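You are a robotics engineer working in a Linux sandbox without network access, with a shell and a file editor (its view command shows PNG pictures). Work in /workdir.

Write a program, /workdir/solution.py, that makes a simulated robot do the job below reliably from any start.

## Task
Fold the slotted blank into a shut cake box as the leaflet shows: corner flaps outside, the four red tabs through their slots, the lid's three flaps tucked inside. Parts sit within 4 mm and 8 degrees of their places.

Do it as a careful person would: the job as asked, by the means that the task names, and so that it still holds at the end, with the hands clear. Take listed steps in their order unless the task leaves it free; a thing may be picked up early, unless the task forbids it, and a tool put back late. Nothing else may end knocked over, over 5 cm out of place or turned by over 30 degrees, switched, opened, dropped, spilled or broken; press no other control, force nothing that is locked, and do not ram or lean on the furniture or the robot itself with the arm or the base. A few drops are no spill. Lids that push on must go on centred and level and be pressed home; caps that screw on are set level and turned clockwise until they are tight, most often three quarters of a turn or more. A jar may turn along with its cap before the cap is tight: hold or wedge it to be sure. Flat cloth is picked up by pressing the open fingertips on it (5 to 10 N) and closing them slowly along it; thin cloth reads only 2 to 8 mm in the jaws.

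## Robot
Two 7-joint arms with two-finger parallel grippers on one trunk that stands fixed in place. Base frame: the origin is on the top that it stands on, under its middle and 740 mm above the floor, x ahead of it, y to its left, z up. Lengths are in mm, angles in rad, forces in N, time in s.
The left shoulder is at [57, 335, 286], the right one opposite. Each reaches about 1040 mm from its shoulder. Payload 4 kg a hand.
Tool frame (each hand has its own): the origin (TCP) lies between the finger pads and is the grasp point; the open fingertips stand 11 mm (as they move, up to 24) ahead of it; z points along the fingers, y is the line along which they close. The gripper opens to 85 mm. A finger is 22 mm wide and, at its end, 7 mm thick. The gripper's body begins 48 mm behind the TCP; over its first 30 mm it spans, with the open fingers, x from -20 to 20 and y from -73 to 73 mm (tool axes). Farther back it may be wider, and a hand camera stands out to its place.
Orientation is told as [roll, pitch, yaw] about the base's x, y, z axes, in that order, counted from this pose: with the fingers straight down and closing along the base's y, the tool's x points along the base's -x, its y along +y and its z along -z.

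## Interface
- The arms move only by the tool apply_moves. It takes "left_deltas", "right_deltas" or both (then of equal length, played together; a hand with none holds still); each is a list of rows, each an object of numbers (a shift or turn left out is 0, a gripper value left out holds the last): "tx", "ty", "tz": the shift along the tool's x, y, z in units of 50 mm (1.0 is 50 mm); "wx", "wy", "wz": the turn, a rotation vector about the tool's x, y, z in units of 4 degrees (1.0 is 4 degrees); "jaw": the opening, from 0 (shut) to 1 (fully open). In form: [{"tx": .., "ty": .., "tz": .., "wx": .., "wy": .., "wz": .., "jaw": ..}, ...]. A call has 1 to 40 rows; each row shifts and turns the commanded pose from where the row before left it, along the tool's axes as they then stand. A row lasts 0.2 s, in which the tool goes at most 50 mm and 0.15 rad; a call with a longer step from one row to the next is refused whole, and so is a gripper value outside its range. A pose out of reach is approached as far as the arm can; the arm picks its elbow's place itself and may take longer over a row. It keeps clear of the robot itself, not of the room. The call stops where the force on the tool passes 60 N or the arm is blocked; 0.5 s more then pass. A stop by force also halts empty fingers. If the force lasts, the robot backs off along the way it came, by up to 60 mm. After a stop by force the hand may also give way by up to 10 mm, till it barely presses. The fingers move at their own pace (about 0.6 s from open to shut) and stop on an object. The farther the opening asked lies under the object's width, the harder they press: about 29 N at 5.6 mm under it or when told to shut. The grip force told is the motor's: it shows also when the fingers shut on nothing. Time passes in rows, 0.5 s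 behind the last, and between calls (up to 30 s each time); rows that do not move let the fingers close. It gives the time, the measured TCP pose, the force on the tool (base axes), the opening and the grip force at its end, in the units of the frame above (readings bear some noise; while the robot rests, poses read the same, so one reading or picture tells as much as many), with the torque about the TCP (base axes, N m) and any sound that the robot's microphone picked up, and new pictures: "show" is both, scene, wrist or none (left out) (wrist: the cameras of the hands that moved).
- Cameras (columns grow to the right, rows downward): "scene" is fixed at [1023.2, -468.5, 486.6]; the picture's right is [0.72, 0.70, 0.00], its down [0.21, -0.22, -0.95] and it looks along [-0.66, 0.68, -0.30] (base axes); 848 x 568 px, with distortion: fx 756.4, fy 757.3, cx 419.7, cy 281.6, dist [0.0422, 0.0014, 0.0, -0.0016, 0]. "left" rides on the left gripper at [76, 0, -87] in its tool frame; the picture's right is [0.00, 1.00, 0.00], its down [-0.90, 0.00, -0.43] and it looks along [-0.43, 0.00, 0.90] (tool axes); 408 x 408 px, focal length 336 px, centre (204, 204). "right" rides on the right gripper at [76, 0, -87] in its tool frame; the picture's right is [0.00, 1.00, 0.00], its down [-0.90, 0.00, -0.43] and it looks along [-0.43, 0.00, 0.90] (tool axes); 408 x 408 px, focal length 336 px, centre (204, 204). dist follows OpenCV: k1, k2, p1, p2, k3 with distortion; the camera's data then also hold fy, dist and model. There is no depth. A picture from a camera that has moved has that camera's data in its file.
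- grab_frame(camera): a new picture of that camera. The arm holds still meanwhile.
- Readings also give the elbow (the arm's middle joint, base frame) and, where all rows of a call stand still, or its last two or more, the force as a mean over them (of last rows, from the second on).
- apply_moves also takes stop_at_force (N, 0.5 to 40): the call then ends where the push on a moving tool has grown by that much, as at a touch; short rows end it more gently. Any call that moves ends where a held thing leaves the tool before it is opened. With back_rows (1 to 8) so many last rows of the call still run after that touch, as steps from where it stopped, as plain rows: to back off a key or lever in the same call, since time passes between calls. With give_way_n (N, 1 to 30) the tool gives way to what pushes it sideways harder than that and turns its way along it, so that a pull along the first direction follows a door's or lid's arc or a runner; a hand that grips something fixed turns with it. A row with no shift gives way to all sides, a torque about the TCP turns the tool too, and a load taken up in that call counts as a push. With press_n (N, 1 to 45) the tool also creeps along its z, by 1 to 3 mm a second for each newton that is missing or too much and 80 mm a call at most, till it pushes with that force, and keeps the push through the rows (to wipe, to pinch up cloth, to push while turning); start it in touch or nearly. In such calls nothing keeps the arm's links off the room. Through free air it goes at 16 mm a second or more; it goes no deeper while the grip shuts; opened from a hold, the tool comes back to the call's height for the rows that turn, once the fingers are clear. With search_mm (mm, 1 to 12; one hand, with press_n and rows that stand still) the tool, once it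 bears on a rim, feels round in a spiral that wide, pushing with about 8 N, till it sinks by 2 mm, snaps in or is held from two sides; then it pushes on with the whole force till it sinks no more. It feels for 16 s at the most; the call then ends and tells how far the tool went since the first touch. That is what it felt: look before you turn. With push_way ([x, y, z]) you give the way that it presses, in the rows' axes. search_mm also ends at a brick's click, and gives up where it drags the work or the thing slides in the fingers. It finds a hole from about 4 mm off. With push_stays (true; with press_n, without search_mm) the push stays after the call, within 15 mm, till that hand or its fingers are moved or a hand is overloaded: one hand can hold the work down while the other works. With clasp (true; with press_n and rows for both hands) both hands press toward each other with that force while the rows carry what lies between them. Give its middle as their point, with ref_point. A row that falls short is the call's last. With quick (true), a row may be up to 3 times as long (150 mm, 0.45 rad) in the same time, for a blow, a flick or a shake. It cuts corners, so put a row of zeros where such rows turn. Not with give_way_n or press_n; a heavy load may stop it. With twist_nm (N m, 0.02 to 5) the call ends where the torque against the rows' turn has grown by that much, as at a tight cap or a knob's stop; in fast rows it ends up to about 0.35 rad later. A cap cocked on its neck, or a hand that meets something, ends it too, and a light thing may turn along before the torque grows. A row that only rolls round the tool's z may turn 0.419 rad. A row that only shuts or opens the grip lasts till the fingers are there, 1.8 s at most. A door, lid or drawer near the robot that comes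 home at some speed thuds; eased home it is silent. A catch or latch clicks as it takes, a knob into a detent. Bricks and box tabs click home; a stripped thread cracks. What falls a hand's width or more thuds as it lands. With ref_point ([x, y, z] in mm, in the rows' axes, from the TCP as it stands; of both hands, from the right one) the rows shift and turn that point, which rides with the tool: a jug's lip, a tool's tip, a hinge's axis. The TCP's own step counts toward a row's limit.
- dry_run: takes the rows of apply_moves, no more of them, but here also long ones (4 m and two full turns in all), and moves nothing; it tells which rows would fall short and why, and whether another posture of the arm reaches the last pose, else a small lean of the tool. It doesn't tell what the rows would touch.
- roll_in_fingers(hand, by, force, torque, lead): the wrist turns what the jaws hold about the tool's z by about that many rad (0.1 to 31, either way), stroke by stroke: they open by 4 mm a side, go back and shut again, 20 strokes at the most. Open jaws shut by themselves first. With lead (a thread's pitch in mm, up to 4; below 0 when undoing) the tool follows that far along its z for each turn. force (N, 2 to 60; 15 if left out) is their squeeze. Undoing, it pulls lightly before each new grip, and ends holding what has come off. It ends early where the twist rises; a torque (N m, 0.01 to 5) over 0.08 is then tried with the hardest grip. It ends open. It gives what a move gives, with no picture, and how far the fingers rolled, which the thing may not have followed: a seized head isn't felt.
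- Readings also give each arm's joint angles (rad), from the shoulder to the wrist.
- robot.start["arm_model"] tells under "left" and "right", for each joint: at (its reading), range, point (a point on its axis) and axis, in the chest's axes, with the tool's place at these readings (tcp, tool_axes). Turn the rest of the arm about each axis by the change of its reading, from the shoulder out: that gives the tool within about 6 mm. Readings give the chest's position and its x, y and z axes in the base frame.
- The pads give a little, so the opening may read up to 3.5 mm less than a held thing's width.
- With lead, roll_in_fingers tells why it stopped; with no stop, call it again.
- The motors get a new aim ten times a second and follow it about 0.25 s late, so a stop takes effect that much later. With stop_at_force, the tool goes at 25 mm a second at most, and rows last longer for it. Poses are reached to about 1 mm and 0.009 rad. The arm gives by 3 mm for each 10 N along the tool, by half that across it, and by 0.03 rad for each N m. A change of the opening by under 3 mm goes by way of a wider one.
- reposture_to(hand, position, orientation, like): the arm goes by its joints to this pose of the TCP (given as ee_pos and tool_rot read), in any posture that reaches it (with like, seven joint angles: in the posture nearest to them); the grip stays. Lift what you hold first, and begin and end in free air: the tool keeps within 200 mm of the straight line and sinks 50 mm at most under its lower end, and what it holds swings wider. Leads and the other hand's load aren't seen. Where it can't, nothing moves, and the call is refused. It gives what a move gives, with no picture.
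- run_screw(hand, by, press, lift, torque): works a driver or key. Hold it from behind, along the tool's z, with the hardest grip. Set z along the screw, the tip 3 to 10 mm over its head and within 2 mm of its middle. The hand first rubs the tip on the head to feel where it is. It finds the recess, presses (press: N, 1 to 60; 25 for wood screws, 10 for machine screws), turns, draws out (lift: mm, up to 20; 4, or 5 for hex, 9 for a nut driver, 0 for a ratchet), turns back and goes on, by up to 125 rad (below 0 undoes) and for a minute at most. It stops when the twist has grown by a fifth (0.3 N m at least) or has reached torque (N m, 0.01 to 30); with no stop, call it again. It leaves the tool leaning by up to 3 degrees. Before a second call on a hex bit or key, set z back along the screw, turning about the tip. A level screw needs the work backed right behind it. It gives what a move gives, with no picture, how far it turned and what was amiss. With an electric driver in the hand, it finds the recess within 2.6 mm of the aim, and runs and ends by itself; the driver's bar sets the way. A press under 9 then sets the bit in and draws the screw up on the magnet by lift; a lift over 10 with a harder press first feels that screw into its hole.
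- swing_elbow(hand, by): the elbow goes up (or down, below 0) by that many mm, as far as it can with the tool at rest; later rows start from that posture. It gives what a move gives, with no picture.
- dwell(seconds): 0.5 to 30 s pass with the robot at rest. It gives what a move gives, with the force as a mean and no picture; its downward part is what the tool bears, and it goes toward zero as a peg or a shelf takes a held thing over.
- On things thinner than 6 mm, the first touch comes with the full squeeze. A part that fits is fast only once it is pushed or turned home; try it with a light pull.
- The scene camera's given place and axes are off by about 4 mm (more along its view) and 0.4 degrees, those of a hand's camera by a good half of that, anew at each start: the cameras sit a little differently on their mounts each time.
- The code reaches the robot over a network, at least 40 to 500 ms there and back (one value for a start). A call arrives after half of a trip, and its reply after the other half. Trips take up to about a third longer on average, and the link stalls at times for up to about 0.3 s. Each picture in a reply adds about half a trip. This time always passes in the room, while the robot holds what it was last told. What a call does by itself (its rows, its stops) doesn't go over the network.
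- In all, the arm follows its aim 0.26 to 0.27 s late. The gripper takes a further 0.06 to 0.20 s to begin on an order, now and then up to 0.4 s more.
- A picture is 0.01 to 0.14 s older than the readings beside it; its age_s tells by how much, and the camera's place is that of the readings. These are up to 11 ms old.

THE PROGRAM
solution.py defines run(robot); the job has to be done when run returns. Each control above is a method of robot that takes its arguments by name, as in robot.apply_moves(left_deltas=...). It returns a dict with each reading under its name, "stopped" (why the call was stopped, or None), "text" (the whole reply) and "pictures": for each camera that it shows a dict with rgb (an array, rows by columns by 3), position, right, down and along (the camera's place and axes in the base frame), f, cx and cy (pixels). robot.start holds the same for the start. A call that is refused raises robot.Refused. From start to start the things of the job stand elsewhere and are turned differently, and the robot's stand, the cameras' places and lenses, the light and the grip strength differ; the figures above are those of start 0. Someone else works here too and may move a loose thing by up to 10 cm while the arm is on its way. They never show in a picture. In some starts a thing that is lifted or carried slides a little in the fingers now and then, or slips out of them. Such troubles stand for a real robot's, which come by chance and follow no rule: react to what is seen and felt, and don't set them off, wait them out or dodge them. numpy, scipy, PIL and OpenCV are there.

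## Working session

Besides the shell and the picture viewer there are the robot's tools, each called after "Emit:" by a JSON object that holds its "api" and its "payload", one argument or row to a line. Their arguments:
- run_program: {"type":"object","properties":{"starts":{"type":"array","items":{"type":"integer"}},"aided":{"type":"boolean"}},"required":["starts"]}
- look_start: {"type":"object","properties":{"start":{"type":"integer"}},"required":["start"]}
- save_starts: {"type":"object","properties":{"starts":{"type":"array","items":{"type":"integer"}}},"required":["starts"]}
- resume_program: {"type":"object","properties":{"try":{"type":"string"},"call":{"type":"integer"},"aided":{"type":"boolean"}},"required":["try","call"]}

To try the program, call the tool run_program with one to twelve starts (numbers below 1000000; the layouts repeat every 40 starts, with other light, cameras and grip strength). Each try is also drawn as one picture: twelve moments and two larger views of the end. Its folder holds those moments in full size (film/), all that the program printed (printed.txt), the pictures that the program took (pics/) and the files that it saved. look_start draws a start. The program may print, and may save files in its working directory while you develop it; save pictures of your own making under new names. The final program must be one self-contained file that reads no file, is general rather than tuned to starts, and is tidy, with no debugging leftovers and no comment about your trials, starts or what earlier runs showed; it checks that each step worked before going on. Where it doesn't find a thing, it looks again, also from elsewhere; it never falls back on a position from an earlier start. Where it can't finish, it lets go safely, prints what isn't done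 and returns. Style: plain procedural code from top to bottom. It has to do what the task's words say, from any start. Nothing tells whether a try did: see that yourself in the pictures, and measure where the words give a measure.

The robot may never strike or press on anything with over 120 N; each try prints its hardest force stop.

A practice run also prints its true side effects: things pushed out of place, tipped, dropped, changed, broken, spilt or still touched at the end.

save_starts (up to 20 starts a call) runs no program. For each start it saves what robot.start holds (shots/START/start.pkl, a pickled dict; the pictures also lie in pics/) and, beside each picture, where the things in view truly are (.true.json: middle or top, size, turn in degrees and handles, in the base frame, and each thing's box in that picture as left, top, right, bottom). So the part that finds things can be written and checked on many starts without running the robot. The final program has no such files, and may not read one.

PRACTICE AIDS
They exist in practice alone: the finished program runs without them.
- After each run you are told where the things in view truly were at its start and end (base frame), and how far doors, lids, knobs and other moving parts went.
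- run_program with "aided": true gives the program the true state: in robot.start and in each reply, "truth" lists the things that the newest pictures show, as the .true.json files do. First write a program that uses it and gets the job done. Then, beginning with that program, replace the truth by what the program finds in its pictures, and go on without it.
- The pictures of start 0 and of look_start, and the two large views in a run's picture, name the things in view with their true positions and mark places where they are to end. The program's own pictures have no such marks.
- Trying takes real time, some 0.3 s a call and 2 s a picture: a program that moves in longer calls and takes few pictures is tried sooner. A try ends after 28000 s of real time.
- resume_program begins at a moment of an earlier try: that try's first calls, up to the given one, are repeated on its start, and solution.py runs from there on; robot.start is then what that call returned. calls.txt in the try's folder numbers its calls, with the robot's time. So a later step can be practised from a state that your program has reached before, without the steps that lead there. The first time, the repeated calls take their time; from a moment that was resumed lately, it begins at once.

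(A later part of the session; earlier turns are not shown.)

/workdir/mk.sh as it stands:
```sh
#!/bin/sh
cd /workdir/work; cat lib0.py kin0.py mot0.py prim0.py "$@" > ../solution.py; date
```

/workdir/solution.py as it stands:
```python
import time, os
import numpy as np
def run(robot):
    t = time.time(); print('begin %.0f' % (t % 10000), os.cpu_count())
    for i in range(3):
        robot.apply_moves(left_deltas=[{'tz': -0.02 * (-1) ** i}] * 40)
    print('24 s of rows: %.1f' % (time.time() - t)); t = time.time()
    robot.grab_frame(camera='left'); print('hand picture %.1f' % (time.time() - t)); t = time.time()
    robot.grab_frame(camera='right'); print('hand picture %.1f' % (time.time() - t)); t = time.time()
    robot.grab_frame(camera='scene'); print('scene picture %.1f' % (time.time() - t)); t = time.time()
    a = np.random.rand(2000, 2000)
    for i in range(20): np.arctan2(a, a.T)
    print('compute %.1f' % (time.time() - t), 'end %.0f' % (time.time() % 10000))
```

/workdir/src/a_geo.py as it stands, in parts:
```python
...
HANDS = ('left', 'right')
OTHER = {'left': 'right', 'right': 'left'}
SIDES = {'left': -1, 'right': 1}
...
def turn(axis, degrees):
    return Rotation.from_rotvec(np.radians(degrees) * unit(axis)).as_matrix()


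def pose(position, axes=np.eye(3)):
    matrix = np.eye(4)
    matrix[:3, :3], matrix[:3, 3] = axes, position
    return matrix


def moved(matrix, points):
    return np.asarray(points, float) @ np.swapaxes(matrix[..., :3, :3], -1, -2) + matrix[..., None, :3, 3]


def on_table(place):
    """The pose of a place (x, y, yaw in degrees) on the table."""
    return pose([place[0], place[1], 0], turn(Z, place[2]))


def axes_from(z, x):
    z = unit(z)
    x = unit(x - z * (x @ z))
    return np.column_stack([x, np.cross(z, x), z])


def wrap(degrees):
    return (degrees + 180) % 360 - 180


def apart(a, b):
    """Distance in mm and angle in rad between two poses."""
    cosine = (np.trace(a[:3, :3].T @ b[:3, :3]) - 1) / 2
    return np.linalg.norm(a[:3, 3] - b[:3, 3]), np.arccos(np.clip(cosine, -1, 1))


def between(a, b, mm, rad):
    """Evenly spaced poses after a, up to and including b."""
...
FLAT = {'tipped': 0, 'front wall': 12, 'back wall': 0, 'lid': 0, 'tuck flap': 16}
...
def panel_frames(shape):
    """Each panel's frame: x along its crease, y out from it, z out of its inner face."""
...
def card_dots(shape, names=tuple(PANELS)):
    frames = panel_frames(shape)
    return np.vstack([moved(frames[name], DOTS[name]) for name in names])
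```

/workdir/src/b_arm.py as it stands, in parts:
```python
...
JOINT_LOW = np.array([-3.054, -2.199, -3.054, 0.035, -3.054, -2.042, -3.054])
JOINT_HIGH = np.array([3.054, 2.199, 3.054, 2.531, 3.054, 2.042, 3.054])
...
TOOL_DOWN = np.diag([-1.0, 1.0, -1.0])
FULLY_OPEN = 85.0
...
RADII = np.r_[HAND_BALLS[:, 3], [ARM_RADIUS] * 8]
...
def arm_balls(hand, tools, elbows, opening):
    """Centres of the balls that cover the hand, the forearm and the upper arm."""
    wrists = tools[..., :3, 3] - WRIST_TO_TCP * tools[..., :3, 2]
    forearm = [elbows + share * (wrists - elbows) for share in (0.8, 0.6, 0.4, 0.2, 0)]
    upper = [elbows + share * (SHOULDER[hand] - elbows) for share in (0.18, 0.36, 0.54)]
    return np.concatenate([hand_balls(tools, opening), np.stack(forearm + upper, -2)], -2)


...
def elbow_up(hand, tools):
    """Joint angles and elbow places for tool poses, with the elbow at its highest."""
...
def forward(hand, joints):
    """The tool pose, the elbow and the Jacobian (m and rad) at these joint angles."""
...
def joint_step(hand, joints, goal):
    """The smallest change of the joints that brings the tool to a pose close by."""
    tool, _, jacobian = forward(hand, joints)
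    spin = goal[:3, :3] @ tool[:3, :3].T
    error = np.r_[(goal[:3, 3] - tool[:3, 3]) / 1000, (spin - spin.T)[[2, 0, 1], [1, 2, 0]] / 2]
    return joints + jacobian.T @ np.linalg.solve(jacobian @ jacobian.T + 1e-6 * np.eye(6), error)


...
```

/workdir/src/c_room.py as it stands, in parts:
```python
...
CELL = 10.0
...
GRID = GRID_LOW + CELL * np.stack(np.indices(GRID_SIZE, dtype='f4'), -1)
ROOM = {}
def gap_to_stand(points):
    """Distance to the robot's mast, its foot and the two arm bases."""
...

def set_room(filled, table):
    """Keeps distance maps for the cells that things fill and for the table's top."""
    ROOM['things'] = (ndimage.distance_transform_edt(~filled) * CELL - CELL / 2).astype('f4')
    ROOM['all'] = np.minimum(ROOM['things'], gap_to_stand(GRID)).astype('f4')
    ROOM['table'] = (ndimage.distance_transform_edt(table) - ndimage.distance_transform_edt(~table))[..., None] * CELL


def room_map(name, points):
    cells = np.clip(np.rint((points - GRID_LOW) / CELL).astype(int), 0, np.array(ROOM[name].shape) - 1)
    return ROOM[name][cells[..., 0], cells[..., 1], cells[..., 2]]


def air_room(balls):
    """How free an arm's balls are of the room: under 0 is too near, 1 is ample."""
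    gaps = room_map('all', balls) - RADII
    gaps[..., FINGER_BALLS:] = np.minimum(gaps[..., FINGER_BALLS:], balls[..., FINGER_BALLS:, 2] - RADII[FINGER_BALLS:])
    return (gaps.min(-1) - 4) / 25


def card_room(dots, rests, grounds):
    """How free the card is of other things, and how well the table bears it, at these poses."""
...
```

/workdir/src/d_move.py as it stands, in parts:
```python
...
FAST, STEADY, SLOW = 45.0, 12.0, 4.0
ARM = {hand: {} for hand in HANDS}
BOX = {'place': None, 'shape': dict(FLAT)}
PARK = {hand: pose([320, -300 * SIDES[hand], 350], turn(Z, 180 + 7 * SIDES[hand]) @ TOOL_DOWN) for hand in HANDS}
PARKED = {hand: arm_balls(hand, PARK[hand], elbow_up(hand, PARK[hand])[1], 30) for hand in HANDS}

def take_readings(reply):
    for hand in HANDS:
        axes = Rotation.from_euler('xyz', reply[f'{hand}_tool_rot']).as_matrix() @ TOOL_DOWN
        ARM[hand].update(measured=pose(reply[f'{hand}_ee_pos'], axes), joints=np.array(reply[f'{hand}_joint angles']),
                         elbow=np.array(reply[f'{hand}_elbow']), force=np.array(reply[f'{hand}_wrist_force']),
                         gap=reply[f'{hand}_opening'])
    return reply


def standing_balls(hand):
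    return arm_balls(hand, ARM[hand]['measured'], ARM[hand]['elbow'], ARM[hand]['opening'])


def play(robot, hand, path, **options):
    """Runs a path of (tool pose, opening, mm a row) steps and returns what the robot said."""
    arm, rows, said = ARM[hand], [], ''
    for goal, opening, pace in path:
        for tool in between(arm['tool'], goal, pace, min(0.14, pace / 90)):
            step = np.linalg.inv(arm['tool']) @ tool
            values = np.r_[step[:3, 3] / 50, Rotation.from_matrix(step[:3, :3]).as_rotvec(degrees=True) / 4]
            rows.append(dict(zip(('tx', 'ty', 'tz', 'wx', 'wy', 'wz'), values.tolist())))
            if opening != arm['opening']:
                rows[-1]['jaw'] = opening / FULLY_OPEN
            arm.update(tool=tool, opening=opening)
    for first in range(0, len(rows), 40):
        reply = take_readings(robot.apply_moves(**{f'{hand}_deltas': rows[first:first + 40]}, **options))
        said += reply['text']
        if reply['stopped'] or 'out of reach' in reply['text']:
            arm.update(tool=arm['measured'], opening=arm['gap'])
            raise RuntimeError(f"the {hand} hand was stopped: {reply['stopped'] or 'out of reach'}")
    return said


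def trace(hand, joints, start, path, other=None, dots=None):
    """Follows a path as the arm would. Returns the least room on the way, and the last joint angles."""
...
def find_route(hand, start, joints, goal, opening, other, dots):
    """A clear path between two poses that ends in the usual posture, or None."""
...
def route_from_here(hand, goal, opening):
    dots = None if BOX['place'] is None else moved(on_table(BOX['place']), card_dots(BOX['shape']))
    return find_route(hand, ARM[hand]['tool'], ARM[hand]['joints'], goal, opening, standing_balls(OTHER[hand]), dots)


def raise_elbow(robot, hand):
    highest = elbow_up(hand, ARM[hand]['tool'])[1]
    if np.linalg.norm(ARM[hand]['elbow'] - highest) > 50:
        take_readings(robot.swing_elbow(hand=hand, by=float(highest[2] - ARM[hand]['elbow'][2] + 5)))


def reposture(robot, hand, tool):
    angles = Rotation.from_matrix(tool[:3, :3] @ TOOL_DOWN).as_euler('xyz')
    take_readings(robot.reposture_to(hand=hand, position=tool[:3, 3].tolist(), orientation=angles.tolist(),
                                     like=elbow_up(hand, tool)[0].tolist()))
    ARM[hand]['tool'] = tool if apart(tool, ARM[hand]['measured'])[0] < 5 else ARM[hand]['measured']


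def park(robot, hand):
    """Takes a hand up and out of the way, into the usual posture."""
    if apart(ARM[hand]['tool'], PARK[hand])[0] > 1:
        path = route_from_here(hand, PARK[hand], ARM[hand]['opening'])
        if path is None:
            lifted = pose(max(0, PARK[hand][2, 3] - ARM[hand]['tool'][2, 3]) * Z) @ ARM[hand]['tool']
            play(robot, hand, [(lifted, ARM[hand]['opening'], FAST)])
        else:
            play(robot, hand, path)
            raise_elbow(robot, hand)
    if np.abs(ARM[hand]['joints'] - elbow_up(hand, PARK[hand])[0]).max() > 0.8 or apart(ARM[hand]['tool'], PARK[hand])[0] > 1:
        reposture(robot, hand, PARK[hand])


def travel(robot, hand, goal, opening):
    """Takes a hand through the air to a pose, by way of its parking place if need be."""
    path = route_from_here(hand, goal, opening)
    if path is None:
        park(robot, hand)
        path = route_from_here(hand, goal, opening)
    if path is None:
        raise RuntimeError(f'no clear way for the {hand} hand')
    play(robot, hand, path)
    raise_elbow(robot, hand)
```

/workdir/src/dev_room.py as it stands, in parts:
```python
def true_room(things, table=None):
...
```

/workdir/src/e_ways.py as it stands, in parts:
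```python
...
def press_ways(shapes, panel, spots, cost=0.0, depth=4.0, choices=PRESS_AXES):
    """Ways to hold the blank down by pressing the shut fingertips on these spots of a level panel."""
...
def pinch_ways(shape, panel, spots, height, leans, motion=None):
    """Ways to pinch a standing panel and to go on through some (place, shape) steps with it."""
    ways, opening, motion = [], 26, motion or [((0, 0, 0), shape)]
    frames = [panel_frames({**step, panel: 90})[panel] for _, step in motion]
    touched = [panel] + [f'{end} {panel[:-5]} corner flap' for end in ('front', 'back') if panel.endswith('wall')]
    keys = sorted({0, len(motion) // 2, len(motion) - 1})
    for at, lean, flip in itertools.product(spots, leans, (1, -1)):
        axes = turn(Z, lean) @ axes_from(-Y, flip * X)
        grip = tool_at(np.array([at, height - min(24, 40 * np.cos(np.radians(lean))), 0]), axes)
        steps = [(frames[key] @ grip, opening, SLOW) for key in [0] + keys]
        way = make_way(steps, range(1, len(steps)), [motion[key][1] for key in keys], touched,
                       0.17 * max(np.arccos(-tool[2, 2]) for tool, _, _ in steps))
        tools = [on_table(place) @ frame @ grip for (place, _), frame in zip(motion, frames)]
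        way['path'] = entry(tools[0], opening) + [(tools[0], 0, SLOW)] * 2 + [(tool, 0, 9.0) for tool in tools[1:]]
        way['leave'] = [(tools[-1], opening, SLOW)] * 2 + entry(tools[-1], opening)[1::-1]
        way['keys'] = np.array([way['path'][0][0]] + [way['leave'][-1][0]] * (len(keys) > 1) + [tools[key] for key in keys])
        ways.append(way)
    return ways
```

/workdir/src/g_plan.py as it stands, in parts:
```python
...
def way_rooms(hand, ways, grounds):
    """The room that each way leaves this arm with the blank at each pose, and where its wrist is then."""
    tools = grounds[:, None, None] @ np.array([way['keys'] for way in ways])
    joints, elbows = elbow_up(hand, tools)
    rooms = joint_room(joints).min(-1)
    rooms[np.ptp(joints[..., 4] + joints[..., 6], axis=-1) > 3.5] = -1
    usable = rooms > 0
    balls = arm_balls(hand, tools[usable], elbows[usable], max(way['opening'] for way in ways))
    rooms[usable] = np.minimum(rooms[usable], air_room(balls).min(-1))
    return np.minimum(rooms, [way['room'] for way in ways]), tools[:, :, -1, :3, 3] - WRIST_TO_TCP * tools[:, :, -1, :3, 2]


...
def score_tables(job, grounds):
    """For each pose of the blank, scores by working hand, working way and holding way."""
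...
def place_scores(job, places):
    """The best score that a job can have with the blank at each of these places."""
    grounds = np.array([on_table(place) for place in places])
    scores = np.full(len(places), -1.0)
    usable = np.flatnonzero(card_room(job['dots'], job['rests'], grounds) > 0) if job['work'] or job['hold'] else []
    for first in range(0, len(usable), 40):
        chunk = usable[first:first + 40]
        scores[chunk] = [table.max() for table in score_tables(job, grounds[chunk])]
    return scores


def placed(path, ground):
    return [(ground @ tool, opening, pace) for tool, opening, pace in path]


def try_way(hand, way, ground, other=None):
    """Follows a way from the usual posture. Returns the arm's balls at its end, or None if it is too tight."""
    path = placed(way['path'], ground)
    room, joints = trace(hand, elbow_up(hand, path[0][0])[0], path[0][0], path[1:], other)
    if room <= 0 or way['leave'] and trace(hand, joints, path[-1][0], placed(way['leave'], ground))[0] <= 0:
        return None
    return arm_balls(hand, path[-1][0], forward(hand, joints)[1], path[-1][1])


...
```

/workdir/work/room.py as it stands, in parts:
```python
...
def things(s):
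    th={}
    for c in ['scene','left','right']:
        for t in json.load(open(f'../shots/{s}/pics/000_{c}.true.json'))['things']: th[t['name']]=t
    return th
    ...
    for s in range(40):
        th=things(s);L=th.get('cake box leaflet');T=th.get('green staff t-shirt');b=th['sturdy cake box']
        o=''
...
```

```bash
cd /workdir/src; python3 - <<'E'
s=open('a_geo.py').read()
s=s.replace('''def on_table(place):
    """The pose of a place (x, y, yaw in degrees) on the table."""
    return pose([place[0], place[1], 0], turn(Z, place[2]))
''','''def on_table(places):
    """The poses of places (x, y, yaw in degrees) on the table."""
    places = np.asarray(places, float)
    poses = np.tile(np.eye(4), (*places.shape[:-1], 1, 1))
    cosine, sine = np.cos(np.radians(places[..., 2])), np.sin(np.radians(places[..., 2]))
    poses[..., 0, 0], poses[..., 0, 1], poses[..., 1, 0], poses[..., 1, 1] = cosine, -sine, sine, cosine
    poses[..., :2, 3] = places[..., :2]
    return poses


def place_of(ground):
    return np.array([*ground[:2, 3], np.degrees(np.arctan2(ground[1, 0], ground[0, 0]))])
''')
open('a_geo.py','w').write(s)

s=open('d_move.py').read()
i=s.index("PARK = {");j=s.index("\n\ndef take_readings")
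park=s[i:j];s=s[:i]+s[j:]
open('d_move.py','w').write(s)
s=open('b_arm.py').read()
s=s.rstrip('\n')+"\n\n\n"+park.rstrip('\n')+"\n\n\n"
open('b_arm.py','w').write(s)

s=open('c_room.py').read()
i=s.index("def set_room");j=s.index("def room_map")
s=s[:i]+'''def depth_map(inside):
    """How far each cell lies inside a region; outside it is negative."""
    cells = ndimage.distance_transform_edt(inside) - ndimage.distance_transform_edt(~inside) + 0.5 - inside
    return (CELL * cells).astype('f4')


def set_room(filled, table):
    """Keeps distance maps for the cells that things fill, for the table's top and for each arm."""
    ROOM['things'], ROOM['table'] = depth_map(~filled), depth_map(table)[..., None]
    for hand in HANDS:
        ROOM[hand] = np.minimum(ROOM['things'], gap_to_stand(GRID))
        for centre, radius in zip(PARKED[OTHER[hand]], RADII):
            ROOM[hand] = np.minimum(ROOM[hand], np.linalg.norm(GRID - centre, axis=-1) - radius)


'''+s[j:]
s=s.replace("def air_room(balls):","def air_room(hand, balls):").replace("room_map('all', balls)","room_map(hand, balls)")
open('c_room.py','w').write(s)
s=open('d_move.py').read()
s=s.replace("air_room(balls)","air_room(hand, balls)")
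open('d_move.py','w').write(s)

s=open('g_plan.py').read()
s=s.replace("air_room(balls)","air_room(hand, balls)").replace("np.array([on_table(place) for place in places])","on_table(places)")
i=s.index("def try_way")
s=s[:i]+'''def try_way(hand, way, ground, dots, other=None):
    """Follows a way from the parking place and back. Returns the arm's balls at its end, or None."""
    path, leave = placed(way['path'], ground), placed(way['leave'], ground)
    room, joints = trace(hand, elbow_up(hand, path[0][0])[0], path[0][0], path[1:], other)
    balls = arm_balls(hand, path[-1][0], forward(hand, joints)[1], path[-1][1])
    if room > 0 and leave:
        room, joints = trace(hand, joints, path[-1][0], leave)
    clear = (room > 0 and find_route(hand, PARK[hand], elbow_up(hand, PARK[hand])[0], *path[0][:2], other, dots)
             and find_route(hand, (path + leave)[-1][0], joints, PARK[hand], way['opening'], other, None))
    return balls if clear else None


def plan_job(job, place, only=None):
    """The best choice of hands and ways that survives being followed, or None."""
    if not job['work'] and not job['hold']:
        return None
    ground, dots = on_table(place), moved(on_table(place), job['dots'])
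    scores = next(score_tables(job, ground[None]))
    if only:
        scores, scores[only] = np.full(scores.shape, -1.0), scores[only]
    for _ in range(25):
        hand, work, hold = np.unravel_index(np.argmax(scores), scores.shape)
        if scores[hand, work, hold] <= 0:
            break
        worker = HANDS[hand]
        working, holding = (ways[index] if ways else None for ways, index in ((job['work'], work), (job['hold'], hold)))
        held = holding and try_way(OTHER[worker], holding, ground, dots)
        first = 'first' in job and held is not None and plan_job(job['first'], place, (1 - hand, hold))
        if holding and held is None or first is None:
            scores[hand, :, hold] = -1
        elif working and try_way(worker, working, ground, dots, held) is None:
            scores[hand, work] -= 0.05 if try_way(worker, working, ground, dots) is not None else 2
            scores[hand, :, hold] -= 0.05
            scores[hand, work, hold] = -1
        else:
            return {'worker': worker, 'work': working, 'hold': holding, 'steady': first and first['hold'],
                    'score': scores[hand, work, hold]}
    return None


# ---------------------------------------------------------------- choosing a better place for the blank

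PLACE_STEP = np.array([25.0, 25.0, 15.0])
NEW_GRIP = 40.0


def carry_ways(shape):
    """Ways to pinch the blank, which can turn it too, and ways to drag it under a fingertip."""
    pinches, drags = [], []
    for side in SIDES:
        if shape[f'{side} wall'] > 78:
            pinches += pinch_ways(shape, f'{side} wall', (-20, 15), 66.3, (25, 42) if shape['tipped'] else (-36, -18, 0, 18, 36))
        if shape[f'{side} dust flap'] > 78 and shape['tipped']:
            pinches += pinch_ways(shape, f'{side} dust flap', (62,), 60, (-30, -10, 10))
    if shape['back wall'] == shape['tipped']:
        drags += press_ways([shape], 'lid', [(0, 160, 2), (0, 225, 2)], 0.3, 7.0, DRAG_AXES)
    if not shape['tipped']:
        drags += press_ways([shape], 'base', [(0, -35, 2), (0, 35, 2)], 0.2, 7.0, DRAG_AXES)
    return [{**way, 'turns': ways is pinches} for ways in (pinches, drags) for way in ways if way['room'] > 0]


def carry_costs(tolls, turns, start):
    """The least cost of bringing the blank from the start to each place, by grip, and with the hands off."""
    held, loose = np.full(tolls.shape, np.inf, 'f4'), np.full(tolls.shape[1:], np.inf, 'f4')
    loose[start] = 0
    while True:
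        near = ndimage.minimum_filter(held, (1, 3, 3, 1), mode='nearest')
        near[turns] = ndimage.minimum_filter(near[turns], (1, 1, 1, 3), mode='nearest')
        better = np.minimum(near, loose + NEW_GRIP) + tolls
        if not (better < held).any():
            return held, loose
        held, loose = better, np.minimum(loose, better.min(0))


def carry_legs(held, loose, turns, start, goal):
    """The cheapest grips, each with its cells, that lead from the start to the goal."""
    legs, cell = [], goal
    while cell != start:
        grip, cells = int(np.argmin(held[(slice(None), *cell)])), [cell]
        while True:
            steps = itertools.product((0, -1, 1), (0, -1, 1), (0, -1, 1) if turns[grip] else (0,))
            around = [tuple(np.clip(np.add(cell, step), 0, np.array(loose.shape) - 1)) for step in steps]
            before = min(around, key=lambda near: held[grip][near])
            if loose[cell] + NEW_GRIP <= held[grip][before]:
                break
            cell = before
            cells.insert(0, cell)
        legs.insert(0, (grip, cells))
    return legs


def place_values(stages, places):
    """How much of the coming work can be done, and how easily, with the blank at each place."""
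    values, going, weight = np.zeros(len(places)), np.ones(len(places), bool), 1.0
    for jobs in stages:
        scores = np.array([place_scores(job, places[going]) for job in jobs])
        values[going] += weight * (np.clip(scores, 0, 1.2) ** 2).sum(0) + 6 * (weight == 1) * scores.max(0).clip(0, 1.1) ** 2
        going[going], weight = (scores > 0.6).all(0), 0.8
        if not going.any():
            break
    return values


def carrying(way, places):
    """A way to take hold, extended to move the blank through some places, in the frame of the first."""
    shifts = np.linalg.inv(on_table(places[0])) @ on_table(places)
    tool, opening, _ = way['path'][-1]
    path = way['path'] + [(shift @ tool, opening, 12.0 if way['turns'] else SLOW) for shift in shifts[1:]]
    return {**way, 'path': path + [path[-1]] * 2, 'leave': placed(way['leave'], shifts[-1])}


def plan_carry(shape, place, stages, shunned):
    """Grips that take the blank to a good place for the coming work: a list of (hand, way, places)."""
    low, high = np.minimum(-1, (np.array([60, -280]) - place[:2]) // 25), np.maximum(1, (np.array([430, 280]) - place[:2]) // 25)
    places = place + PLACE_STEP * np.moveaxis(np.mgrid[low[0]:high[0] + 1, low[1]:high[1] + 1, -12:13], 0, -1)
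    start, dots = (int(-low[0]), int(-low[1]), 12), card_dots(shape)[::3]
    rests = np.array(BACK_RESTS if shape['tipped'] else BASE_RESTS + [(0, 100, 0)], float)
    card = card_room(dots, rests, on_table(places))
    card[(card <= 0) & (card > card[start] - 0.1)] = 0.01
    ways = carry_ways(shape)
    grips = list(itertools.product(HANDS, ways))
    turns = np.array([way['turns'] for _, way in grips])
    rooms = np.full((len(grips), *card.shape), -1.0, 'f4')
    cells = np.argwhere(card > 0) if turns.any() else np.argwhere((card > 0) & (places[..., 2] == place[2]))
    for chunk in np.array_split(cells, len(cells) // 300 + 1):
        chunk = tuple(chunk.T)
        rooms[(slice(None), *chunk)] = np.hstack([way_rooms(hand, ways, on_table(places[chunk]))[0] for hand in HANDS]).T
    rooms = np.minimum(rooms, card)
    costs = np.array([way['cost'] + (0.3 if way['turns'] else 1.0) for _, way in grips])[:, None, None, None]
    tolls = np.where(rooms > 0, costs + 0.4 / rooms.clip(0.03, 1), np.inf).astype('f4')
    held, loose = carry_costs(tolls, turns, start)
    tried = np.any([np.abs((on_table(places) - on_table(spot)) @ [100, 0, 0, 1]).max(-1) < 12 for spot in shunned], 0)
    values, cells = np.zeros(card.shape), np.random.default_rng(0).permutation(np.argwhere(np.isfinite(loose) & ~tried))
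    for first in range(0, len(cells), 500):
        chunk = tuple(cells[first:first + 500].T)
        values[chunk] = place_values(stages, places[chunk])
        if values.max() > 7.5:
            break
    for _ in range(12):
        gains = np.where(values > 0, values - loose / NEW_GRIP, -np.inf)
        goal = np.unravel_index(np.argmax(gains), gains.shape)
        if not np.isfinite(gains[goal]):
            break
        if not any(plan_job(job, places[goal]) for job in stages[0]):
            values[goal] = 0
            continue
        legs = []
        for grip, cells in carry_legs(held, loose, turns, start, goal):
            (hand, way), track = grips[grip], places[tuple(np.transpose(cells))]
            track[1:-1] = (track[:-2] + track[1:-1] + track[2:]) / 3
            if try_way(hand, carrying(way, track), on_table(track[0]), moved(on_table(track[0]), dots)) is None:
                tolls[grip] = np.inf
                held, loose = carry_costs(tolls, turns, start)
                break
            legs.append((hand, way, track))
        else:
            return legs
    raise RuntimeError('no place for the next fold can be reached')


'''
open('g_plan.py','w').write(s)
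E
cat > i_run.py <<'E'
# ---------------------------------------------------------------- doing the work

def begin(robot, hand, way):
    """Takes a hand from its parking place along a way, and returns what the robot said."""
    start, opening, _ = way['path'][0]
    travel(robot, hand, on_table(BOX['place']) @ start, opening)
    look_closely(robot, hand)
    ARM[hand]['ground'] = on_table(BOX['place'])
    return play(robot, hand, placed(way['path'][1:], ARM[hand]['ground']))


def finish(robot, hand, way):
    play(robot, hand, placed(way['leave'], ARM[hand]['ground']))
    park(robot, hand)


def carry_out(robot, job, plan):
    worker, holder = plan['worker'], OTHER[plan['worker']]
    if plan['steady']:
        begin(robot, worker, plan['steady'])
    if plan['hold']:
        begin(robot, holder, plan['hold'])
        BOX['shape'].update({name: job['after'][name] for name in ('tipped', 'back wall')})
        BOX['place'] = place_of(on_table(BOX['place']) @ on_table(job['shift']))
    if plan['steady']:
        finish(robot, worker, plan['steady'])
    if plan['work']:
        said = begin(robot, worker, plan['work'])
        note('stroke', [line for line in said.split('\n') if 'heard' in line])
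        BOX['shape'] = dict(job['after'])
        finish(robot, worker, plan['work'])
    if plan['hold']:
        finish(robot, holder, plan['hold'])
    look(robot)


def relocate(robot, stages, shunned):
    for hand, way, track in plan_carry(BOX['shape'], BOX['place'], stages, shunned):
        note('carry', hand, 'pinch' if way['turns'] else 'drag', track[0].round(), '->', track[-1].round())
        error = BOX['place'] - track[0]
        error[2] = wrap(error[2])
        track = track + error * np.linspace([1, 1, 1], [0, 0, not way['turns']], len(track))
        way = carrying(way, track)
        begin(robot, hand, way)
        BOX['place'] = track[-1]
        finish(robot, hand, way)
        look(robot)


def coming_stages(index, jobs):
    """These jobs, and the jobs of the next two steps as they will be by then."""
    stages, shape = [jobs], dict(BOX['shape'])
    for make, parts in STEPS[index + 1:index + 3]:
        shape = {**shape, **{name: angle for job in stages[-1] for name, angle in job['after'].items() if angle != shape[name]}}
        stages.append([make(shape, part) for part in parts])
    return stages


def do_step(robot, index):
    make, parts = STEPS[index]
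    todo, shunned = list(parts), []
    for _ in range(4 * len(parts) + 4):
        if not todo:
            return
        jobs = [make(BOX['shape'], part) for part in todo]
        plans = [plan_job(job, BOX['place']) for job in jobs]
        scores = [plan['score'] if plan else 0 for plan in plans]
        best = int(np.argmax(scores))
        if scores[best] <= (0 if shunned else 0.6):
            shunned.append(BOX['place'])
            relocate(robot, coming_stages(index, jobs), shunned)
            continue
        note(make.__name__, todo[best], plans[best]['worker'], '%.2f' % scores[best])
        carry_out(robot, jobs[best], plans[best])
        shunned = []
        todo = [] if make is set_down_job else todo[:best] + todo[best + 1:]
    raise RuntimeError(f'{make.__name__} did not work')


def run(robot):
    take_readings(robot.start)
    for hand in HANDS:
        ARM[hand].update(tool=ARM[hand]['measured'], opening=FULLY_OPEN)
    try:
        survey(robot)
        for index in range(len(STEPS)):
            do_step(robot, index)
    except (RuntimeError, robot.Refused) as trouble:
        print('Not done:', trouble)
E
cat > dev_fake.py <<'E'
import sys,time,json,pickle,os
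os.chdir('/workdir/src')
for f in 'a_geo b_arm c_room d_move e_ways f_jobs g_plan dev_room i_run'.split(): exec(compile(open(f+'.py').read(),f+'.py','exec'))
sys.path.insert(0,'../work');from room import things
EDGE={0:300,8:390,13:300,14:200,15:250,16:300,23:300,25:300,29:300,32:300,34:300,37:300,39:300}
class Refused(Exception): pass
class Fake:
    Refused=Refused
    def __init__(s,n):
        s.n=n;s.start=pickle.load(open(f'../shots/{n}/start.pkl','rb'));s.t=0;s.rep=0
        s.q={h:np.array(s.start[h+'_joint angles']) for h in HANDS};s.open={h:85 for h in HANDS}
        s.T={h:pose(s.start[h+'_ee_pos'],Rotation.from_euler('xyz',s.start[h+'_tool_rot']).as_matrix()@TOOL_DOWN) for h in HANDS}
    def reply(s,text=''):
        r={'text':text,'stopped':None}
        for h in HANDS:
            r.update({h+'_ee_pos':s.T[h][:3,3],h+'_tool_rot':Rotation.from_matrix(s.T[h][:3,:3]@TOOL_DOWN).as_euler('xyz'),h+'_joint angles':s.q[h],h+'_elbow':forward(h,s.q[h])[1],h+'_wrist_force':[0,0,0],h+'_opening':s.open[h]})
        return r
    def apply_moves(s,**k):
        s.t+=0.9
        for h in HANDS:
            for r in k.get(h+'_deltas',[]):
                s.t+=0.2
                G=s.T[h]@pose(50*np.array([r['tx'],r['ty'],r['tz']]),Rotation.from_rotvec(4*np.array([r['wx'],r['wy'],r['wz']]),degrees=True).as_matrix())
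                for T in between(s.T[h],G,22,0.07): s.q[h]=joint_step(h,joint_step(h,s.q[h],T),T)
                s.T[h]=G
                if 'jaw' in r: s.open[h]=85*r['jaw']
                if (s.q[h]<JOINT_LOW).any() or (s.q[h]>JOINT_HIGH).any(): return s.reply('out of reach')
        return s.reply()
    def swing_elbow(s,hand,by):
        s.t+=3;s.q[hand]=elbow_up(hand,s.T[hand])[0];return s.reply()
    def reposture_to(s,hand,position,orientation,like):
        s.t+=10;s.rep+=1;s.T[hand]=pose(position,Rotation.from_euler('xyz',orientation).as_matrix()@TOOL_DOWN);s.q[hand]=np.array(like);return s.reply()
rng=np.random.default_rng(1);LOG=[]
def note(*a):
    LOG.append(' '.join(map(str,a)))
    if V: print('%4.0f'%(time.time()-T0),LOG[-1])
def look_closely(robot,hand): robot.t+=1.5
def look(robot): robot.t+=2;BOX['place']=BOX['place']+rng.normal(0,1,3)*[1,1,0.3]
def survey(robot):
    th=things(robot.n);true_room(th.values(),EDGE.get(robot.n));b=th['sturdy cake box']
    BOX.update(place=np.array([*b['centre'][:2],b['yaw']]),shape=dict(FLAT))
    for h in sorted(HANDS,key=lambda h:apart(ARM[h]['tool'],PARK[OTHER[h]])[0]): park(robot,h)
V=len(sys.argv)==2
for n in map(int,sys.argv[1:]):
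    T0=time.time();LOG.clear();r=Fake(n);run(r)
    print(n,'cpu %.0f robot %.0f'%(time.time()-T0,r.t),'repostures',r.rep,'carries',sum(l.startswith('carry') for l in LOG),'min score',min([l[-4:] for l in LOG if '_job' in l] or '-'),'last:',[l for l in LOG if 'stroke' not in l][-1:],flush=True)
E
export OMP_NUM_THREADS=1; timeout 550 python3 dev_fake.py 19 | grep -v stroke
```

```text
  16 carry left drag [ 220.  -12. -166.] -> [ 245.  163. -166.]
  19 side_wall_job left left 1.35
  21 side_wall_job right left 1.21
  22 tab_job front left left 1.50
Not done: the left hand was stopped: out of reach
19 cpu 22 robot 147 repostures 0 carries 1 min score 1.21 last: ['tab_job front left left 1.50']
```

```bash
cd /workdir/src; sed -i "s/if (s.q\[h\]<JOINT_LOW).any() or (s.q\[h\]>JOINT_HIGH).any(): return s.reply('out of reach')/if (s.q[h]<JOINT_LOW).any() or (s.q[h]>JOINT_HIGH).any():\n                    import traceback;print(s.q[h].round(2),G[:3,3].round(),[f.name for f in traceback.extract_stack()][3:]);return s.reply('out of reach')/" dev_fake.py; export OMP_NUM_THREADS=1; timeout 550 python3 dev_fake.py 19 | grep -v stroke
```

```text
  17 carry left drag [ 220.  -12. -166.] -> [ 245.  163. -166.]
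  20 side_wall_job left left 1.35
  22 side_wall_job right left 1.21
  23 tab_job front left left 1.50
[ 0.34  0.53  0.2   2.35 -0.35  0.29  3.06] [348. 274.  39.] ['carry_out', 'begin', 'play', 'apply_moves']
Not done: the left hand was stopped: out of reach
19 cpu 23 robot 147 repostures 0 carries 1 min score 1.21 last: ['tab_job front left left 1.50']
```

```bash
cd /workdir/src; python3 - <<'E'
s=open('d_move.py').read()
i=s.index('def raise_elbow')
s=s[:i]+'''def raise_elbow(robot, hand):
    highest = elbow_up(hand, ARM[hand]['tool'])[1]
    if np.linalg.norm(ARM[hand]['elbow'] - highest) > 25:
        take_readings(robot.swing_elbow(hand=hand, by=float(highest[2] - ARM[hand]['elbow'][2] + 5)))
        note('swing', hand, (ARM[hand]['elbow'] - highest).round(), apart(ARM[hand]['tool'], ARM[hand]['measured'])[0].round(1))


def reposture(robot, hand, tool):
    angles = Rotation.from_matrix(tool[:3, :3] @ TOOL_DOWN).as_euler('xyz')
    take_readings(robot.reposture_to(hand=hand, position=tool[:3, 3].tolist(), orientation=angles.tolist(),
                                     like=elbow_up(hand, tool)[0].tolist()))
    ARM[hand]['tool'] = tool if apart(tool, ARM[hand]['measured'])[0] < 5 else ARM[hand]['measured']
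    note('reposture', hand, (ARM[hand]['joints'] - elbow_up(hand, tool)[0]).round(2))


def park(robot, hand):
    """Takes a hand up and out of the way, into the usual posture."""
    arm = ARM[hand]
    if apart(arm['tool'], PARK[hand])[0] > 1:
        path = route_from_here(hand, PARK[hand], arm['opening'])
        if path is None:
            raise_elbow(robot, hand)
            path = route_from_here(hand, PARK[hand], arm['opening'])
        lifted = pose(max(0, 260 - arm['tool'][2, 3]) * Z) @ arm['tool']
        play(robot, hand, path or [(lifted, arm['opening'], FAST)])
    off = np.abs(arm['joints'] - elbow_up(hand, PARK[hand])[0]).max()
    if off > 1.2 or apart(arm['tool'], PARK[hand])[0] > 1:
        reposture(robot, hand, PARK[hand])
    elif off > 0.3:
        raise_elbow(robot, hand)


def travel(robot, hand, path):
    """Takes a hand through the air to the start of a path, in a posture that can follow the rest of it."""
    goal, opening, _ = path[0]
    route = route_from_here(hand, goal, opening)
    if route is None:
        reposture(robot, hand, PARK[hand])
        route = route_from_here(hand, goal, opening)
    if route is None:
        raise RuntimeError(f'no clear way for the {hand} hand')
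    play(robot, hand, route)
    other = standing_balls(OTHER[hand])
    best = trace(hand, elbow_up(hand, goal)[0], goal, path[1:], other)[0]
    if trace(hand, ARM[hand]['joints'], goal, path[1:], other)[0] < min(0.4, best - 0.1):
        raise_elbow(robot, hand)
    if trace(hand, ARM[hand]['joints'], goal, path[1:], other)[0] <= 0 < best:
        reposture(robot, hand, goal)
    if trace(hand, ARM[hand]['joints'], goal, path[1:], other)[0] <= 0:
        raise RuntimeError(f'the {hand} arm has too little room')


'''
open('d_move.py','w').write(s)
s=open('i_run.py').read()
s=s.replace("""    start, opening, _ = way['path'][0]
    travel(robot, hand, on_table(BOX['place']) @ start, opening)
""","""    travel(robot, hand, placed(way['path'] + way['leave'], on_table(BOX['place'])))
""")
open('i_run.py','w').write(s)
E
export OMP_NUM_THREADS=1; timeout 550 python3 dev_fake.py 19 | grep -v stroke
```

```text
   4 swing right [-0.  0. -0.] 0.0
  15 carry left drag [ 220.  -12. -166.] -> [ 245.  163. -166.]
  15 swing left [ 0. -0.  0.] 0.0
  18 side_wall_job left left 1.35
  20 side_wall_job right left 1.21
  21 tab_job front left left 1.50
  22 tab_job back left right 1.41
  22 tab_job front right right 1.37
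  23 tab_job back right right 1.37
  23 swing left [0. 0. 0.] 0.0
  23 loosen_flap_job right right 1.43
  24 loosen_flap_job left right 1.40
  25 front_corner_job left left 1.31Traceback (most recent call last):
  File "/workdir/src/dev_fake.py", line 46, in <module>
    T0=time.time();LOG.clear();r=Fake(n);run(r)
                                         ~~~^^^
  File "i_run.py", line 86, in run
    do_step(robot, index)
    ~~~~~~~^^^^^^^^^^^^^^
  File "i_run.py", line 70, in do_step
    relocate(robot, coming_stages(index, jobs), shunned)
    ~~~~~~~~^^^^^^^^^^^^^^^^^^^^^^^^^^^^^^^^^^^^^^^^^^^^
  File "i_run.py", line 37, in relocate
    for hand, way, track in plan_carry(BOX['shape'], BOX['place'], stages, shunned):
                            ~~~~~~~~~~^^^^^^^^^^^^^^^^^^^^^^^^^^^^^^^^^^^^^^^^^^^^^
  File "g_plan.py", line 207, in plan_carry
    if try_way(hand, carrying(way, track), on_table(track[0]), moved(on_table(track[0]), dots)) is None:
       ~~~~~~~^^^^^^^^^^^^^^^^^^^^^^^^^^^^^^^^^^^^^^^^^^^^^^^^^^^^^^^^^^^^^^^^^^^^^^^^^^^^^^^^^
  File "g_plan.py", line 65, in try_way
    and find_route(hand, (path + leave)[-1][0], joints, PARK[hand], way['opening'], other, None))
        ~~~~~~~~~~^^^^^^^^^^^^^^^^^^^^^^^^^^^^^^^^^^^^^^^^^^^^^^^^^^^^^^^^^^^^^^^^^^^^^^^^^^^^^^
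  File "d_move.py", line 93, in find_route
    room, reached = trace(hand, joints, start, path, other, dots)
                    ~~~~~^^^^^^^^^^^^^^^^^^^^^^^^^^^^^^^^^^^^^^^^
  File "d_move.py", line 45, in trace
    for tool in between(tools[-1], goal, 22, 0.09):
                ~~~~~~~^^^^^^^^^^^^^^^^^^^^^^^^^^^
  File "a_geo.py", line 75, in between
    spin = Rotation.from_matrix(a[:3, :3].T @ b[:3, :3]).as_rotvec()
           ~~~~~~~~~~~~~~~~~~~~^^^^^^^^^^^^^^^^^^^^^^^^^
  File "scipy/spatial/transform/_rotation.pyx", line 1143, in scipy.spatial.transform._rotation.Rotation.from_matrix
ValueError: Non-positive determinant (left-handed or null coordinate frame) in rotation matrix 0: [[ 9.69762830e-01 -2.40870754e-01  3.92598158e-02]
 [-2.41056600e-01 -9.70511059e-01 -4.57431912e-18]
 [-3.81020854e-02  9.46383772e-03  9.99229036e-01]].
```

```bash
cd /workdir/src; python3 - <<'E'
s=open('e_ways.py').read()
s=s.replace("axes = turn(Z, lean) @ axes_from(-Y, flip * X)\n","axes = turn(Z, lean) @ axes_from(-Y, flip * X) * [1, np.linalg.det(frames[0]), 1]\n")
open('e_ways.py','w').write(s)
E
export OMP_NUM_THREADS=1; timeout 550 python3 dev_fake.py 19 | grep -v 'stroke\|swing'
```

```text
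  15 carry left drag [ 220.  -12. -166.] -> [ 245.  163. -166.]
  18 side_wall_job left left 1.35
  19 side_wall_job right left 1.21
  20 tab_job front left left 1.50
  21 tab_job back left right 1.41
  22 tab_job front right right 1.37
  22 tab_job back right right 1.37
  23 loosen_flap_job right right 1.43
  24 loosen_flap_job left right 1.40
  24 front_corner_job left left 1.31
  39 carry right pinch [ 239.  165. -165.] -> [ 239. -160.   15.]
  39 reposture right [0. 0. 0. 0. 0. 0. 0.]
  40 front_corner_job right right 1.42
  41 back_corner_job right left 1.26
  42 back_corner_job left left 1.22
  44 lid_flap_job right dust flap left 1.33
  45 lid_flap_job tuck flap left 1.29
  50 carry left pinch [ 243. -165.   14.] -> [ 243. -165.  -31.]
  50 lid_flap_job left dust flap left 1.19
  54 carry left pinch [ 243. -163.  -31.] -> [ 268. -163.   44.]
  55 reposture left [0. 0. 0. 0. 0. 0. 0.]
  56 set_down_job -35 left 0.87
  56 lid_job lid left 1.50
  56 reposture left [0. 0. 0. 0. 0. 0. 0.]
19 cpu 56 robot 762 repostures 3 carries 4 min score 0.87 last: ['reposture left [0. 0. 0. 0. 0. 0. 0.]']
```

```bash
cd /workdir/src; python3 - <<'E'
s=open('i_run.py').read()
s=s.replace("""    todo, shunned = list(parts), []
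    for _ in range(4 * len(parts) + 4):
        if not todo:""","""    shunned = []
    for _ in range(4 * len(parts) + 4):
        checkpoint(robot)
        todo = [part for part in parts if (index, part) not in DONE]
        if not todo:""")
s=s.replace("        todo = [] if make is set_down_job else todo[:best] + todo[best + 1:]\n","        DONE.update((index, part) for part in (todo if make is set_down_job else [todo[best]]))\n")
s=s.replace("def begin(","DONE = set()\n\n\ndef begin(")
open('i_run.py','w').write(s)
s=open('dev_fake.py').read()
s=s.replace("def look_closely","def checkpoint(robot): pass\ndef look_closely").replace("LOG.clear();","LOG.clear();DONE.clear();")
open('dev_fake.py','w').write(s)
E
cat > dev_log.py <<'E'


# ---------------------------------------------------------------- DEV logging and resuming
import base64, pickle, zlib, time
DEV = {'calls': 0, 'time': 0, 'saved': -1, 'log': open('log.txt', 'w')}


def note(*words, loud=None):
    line = '%3d %4.0f ' % (DEV['calls'], DEV['time']) + ' '.join(map(str, words))
    DEV['log'].write(line + '\n'); DEV['log'].flush()
    if loud or LOUD:
        print(line)


class Counted:
    def __init__(self, robot):
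        self.robot, self.start, self.Refused = robot, robot.start, robot.Refused

    def __getattr__(self, name):
        def call(*a, **k):
            DEV['calls'] += 1
            reply = getattr(self.robot, name)(*a, **k)
            DEV['time'] = reply.get('time', DEV['time'])
            DEV['reply'] = reply
            return reply
        return call


def checkpoint(robot):
    if DEV['saved'] != DEV['calls']:
        DEV['saved'] = DEV['calls']
        state = {name: globals()[name] for name in ('ARM', 'BOX', 'DONE', 'KEEP', 'CAMERA') if name in globals()}
        open('state_%03d.z' % DEV['calls'], 'wb').write(zlib.compress(pickle.dumps(state)))


KEEP = {}
plain_run, plain_survey, plain_set_room = run, survey, set_room


def set_room(filled, table):
    KEEP['room'] = (np.packbits(filled), table)
    plain_set_room(filled, table)


def survey(robot):
    if not RESUME:
        return plain_survey(robot)
    for name, value in pickle.loads(zlib.decompress(base64.b64decode(RESUME[1]))).items():
        globals()[name].update(value)
    DEV['calls'] = DEV['saved'] = RESUME[0]
    set_room(np.unpackbits(KEEP['room'][0])[:GRID_SIZE.prod()].reshape(GRID_SIZE).astype(bool), KEEP['room'][1])


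def run(robot):
    plain_run(Counted(robot))
    note('end', loud=True)
E
cat > dev_truth.py <<'E'
from scipy.optimize import least_squares
EDGE = {0: 300, 8: 390, 13: 300, 14: 200, 15: 250, 16: 300, 23: 300, 25: 300, 29: 300, 32: 300, 34: 300, 37: 300, 39: 300}
PIVOT = {'left wall': 0, 'right wall': 0, 'front wall': 0, 'back wall': 0, 'lid': 0, 'tuck flap': 0}
PIVOT.update({n: 33.9 for n in PANELS if 'corner' in n})


def from_truth(truth):
    seen = {t['name'][16:] or 'box': t for t in truth if 'sturdy' in t['name']}
    now = {n: t['now'] for n, t in seen.items() if 'now' in t}
    shape = {**BOX['shape'], **now}
    names = [n for n in seen if n in PIVOT]
    def miss(p):
        frames = panel_frames({**shape, 'tipped': p[3]})
        spots = [moved(on_table(p[:3]) @ frames[n], [[PIVOT[n], 0, 0]])[0] - seen[n]['pivot'] for n in names]
        if 'box' in seen:
            spots.append(moved(on_table(p[:3]) @ frames['base'], [[0, 0, 0]])[0] - seen['box']['centre'])
        return np.r_[np.ravel(spots), 0.01 * (p - first)]
    first = np.r_[BOX['place'], BOX['shape']['tipped']]
    fit = least_squares(miss, first)
    return fit.x, now, np.abs(fit.fun).max()


def brief(name):
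    return ''.join(w[0] for w in name.split())


def look(robot, camera='scene', hands_off=True):
    p, now, worst = from_truth(robot.grab_frame(camera=camera)['truth'])
    odd = {brief(n): a for n, a in sorted(now.items()) if abs(a - BOX['shape'][n]) > 0.6}
    note('look', camera, 'moved', (p - np.r_[BOX['place'], BOX['shape']['tipped']]).round(1), 'fit %.1f' % worst, odd)
    BOX['place'] = p[:3]
    if hands_off:
        BOX['shape'].update({n: a for n, a in now.items() if n != 'back wall' and (n != 'lid' or not BOX['shape']['tipped'] and BOX['shape']['back wall'])})


def look_closely(robot, hand):
    look(robot, hand, False)


def survey(robot):
    things = {t['name']: t for t in robot.start['truth']}
    box = things['sturdy cake box']
    BOX['place'] = np.array([*box['centre'][:2], box['yaw']])
    true_room(things.values(), EDGE.get(START % 40))
    for hand in sorted(HANDS, key=lambda hand: apart(ARM[hand]['tool'], PARK[OTHER[hand]])[0]):
        park(robot, hand)
    look(robot)


E
cat > mk.py <<'E'
"""mk.py [truth] [quiet] [start=N] [resume=runs/dir:call] [extra=file]  -> ../solution.py"""
import sys,os,base64,re
os.chdir('/workdir/src');A=dict((a.split('=')+[1])[:2] for a in sys.argv[1:])
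parts='a_geo b_arm c_room d_move e_ways f_jobs g_plan'.split()+(['dev_room','dev_truth'] if 'truth' in A else ['h_see'])+['i_run']
text=''.join(open(p+'.py').read() for p in parts)
if 'final' in A:
    text=re.sub(r'(?m)^ *(note|checkpoint)\(.*\n','',text)
else:
    res=None
    if 'resume' in A:
        d,c=A['resume'].split(':');res=(int(c),base64.b64encode(open(f'../runs/{d}/state_{int(c):03d}.z','rb').read()).decode())
    text+=f"\nLOUD = {'quiet' not in A}\nSTART = {A.get('start',19)}\nRESUME = {res!r}\n"
    if 'extra' in A: text+=open(A['extra']).read()
    text+=open('dev_log.py').read()
compile(text,'s','exec');open('../solution.py','w').write(text);print(len(text.split('\n')),'lines');os.system('date')
E
python3 mk.py truth
```

```text
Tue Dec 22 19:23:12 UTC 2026
1216 lines
```

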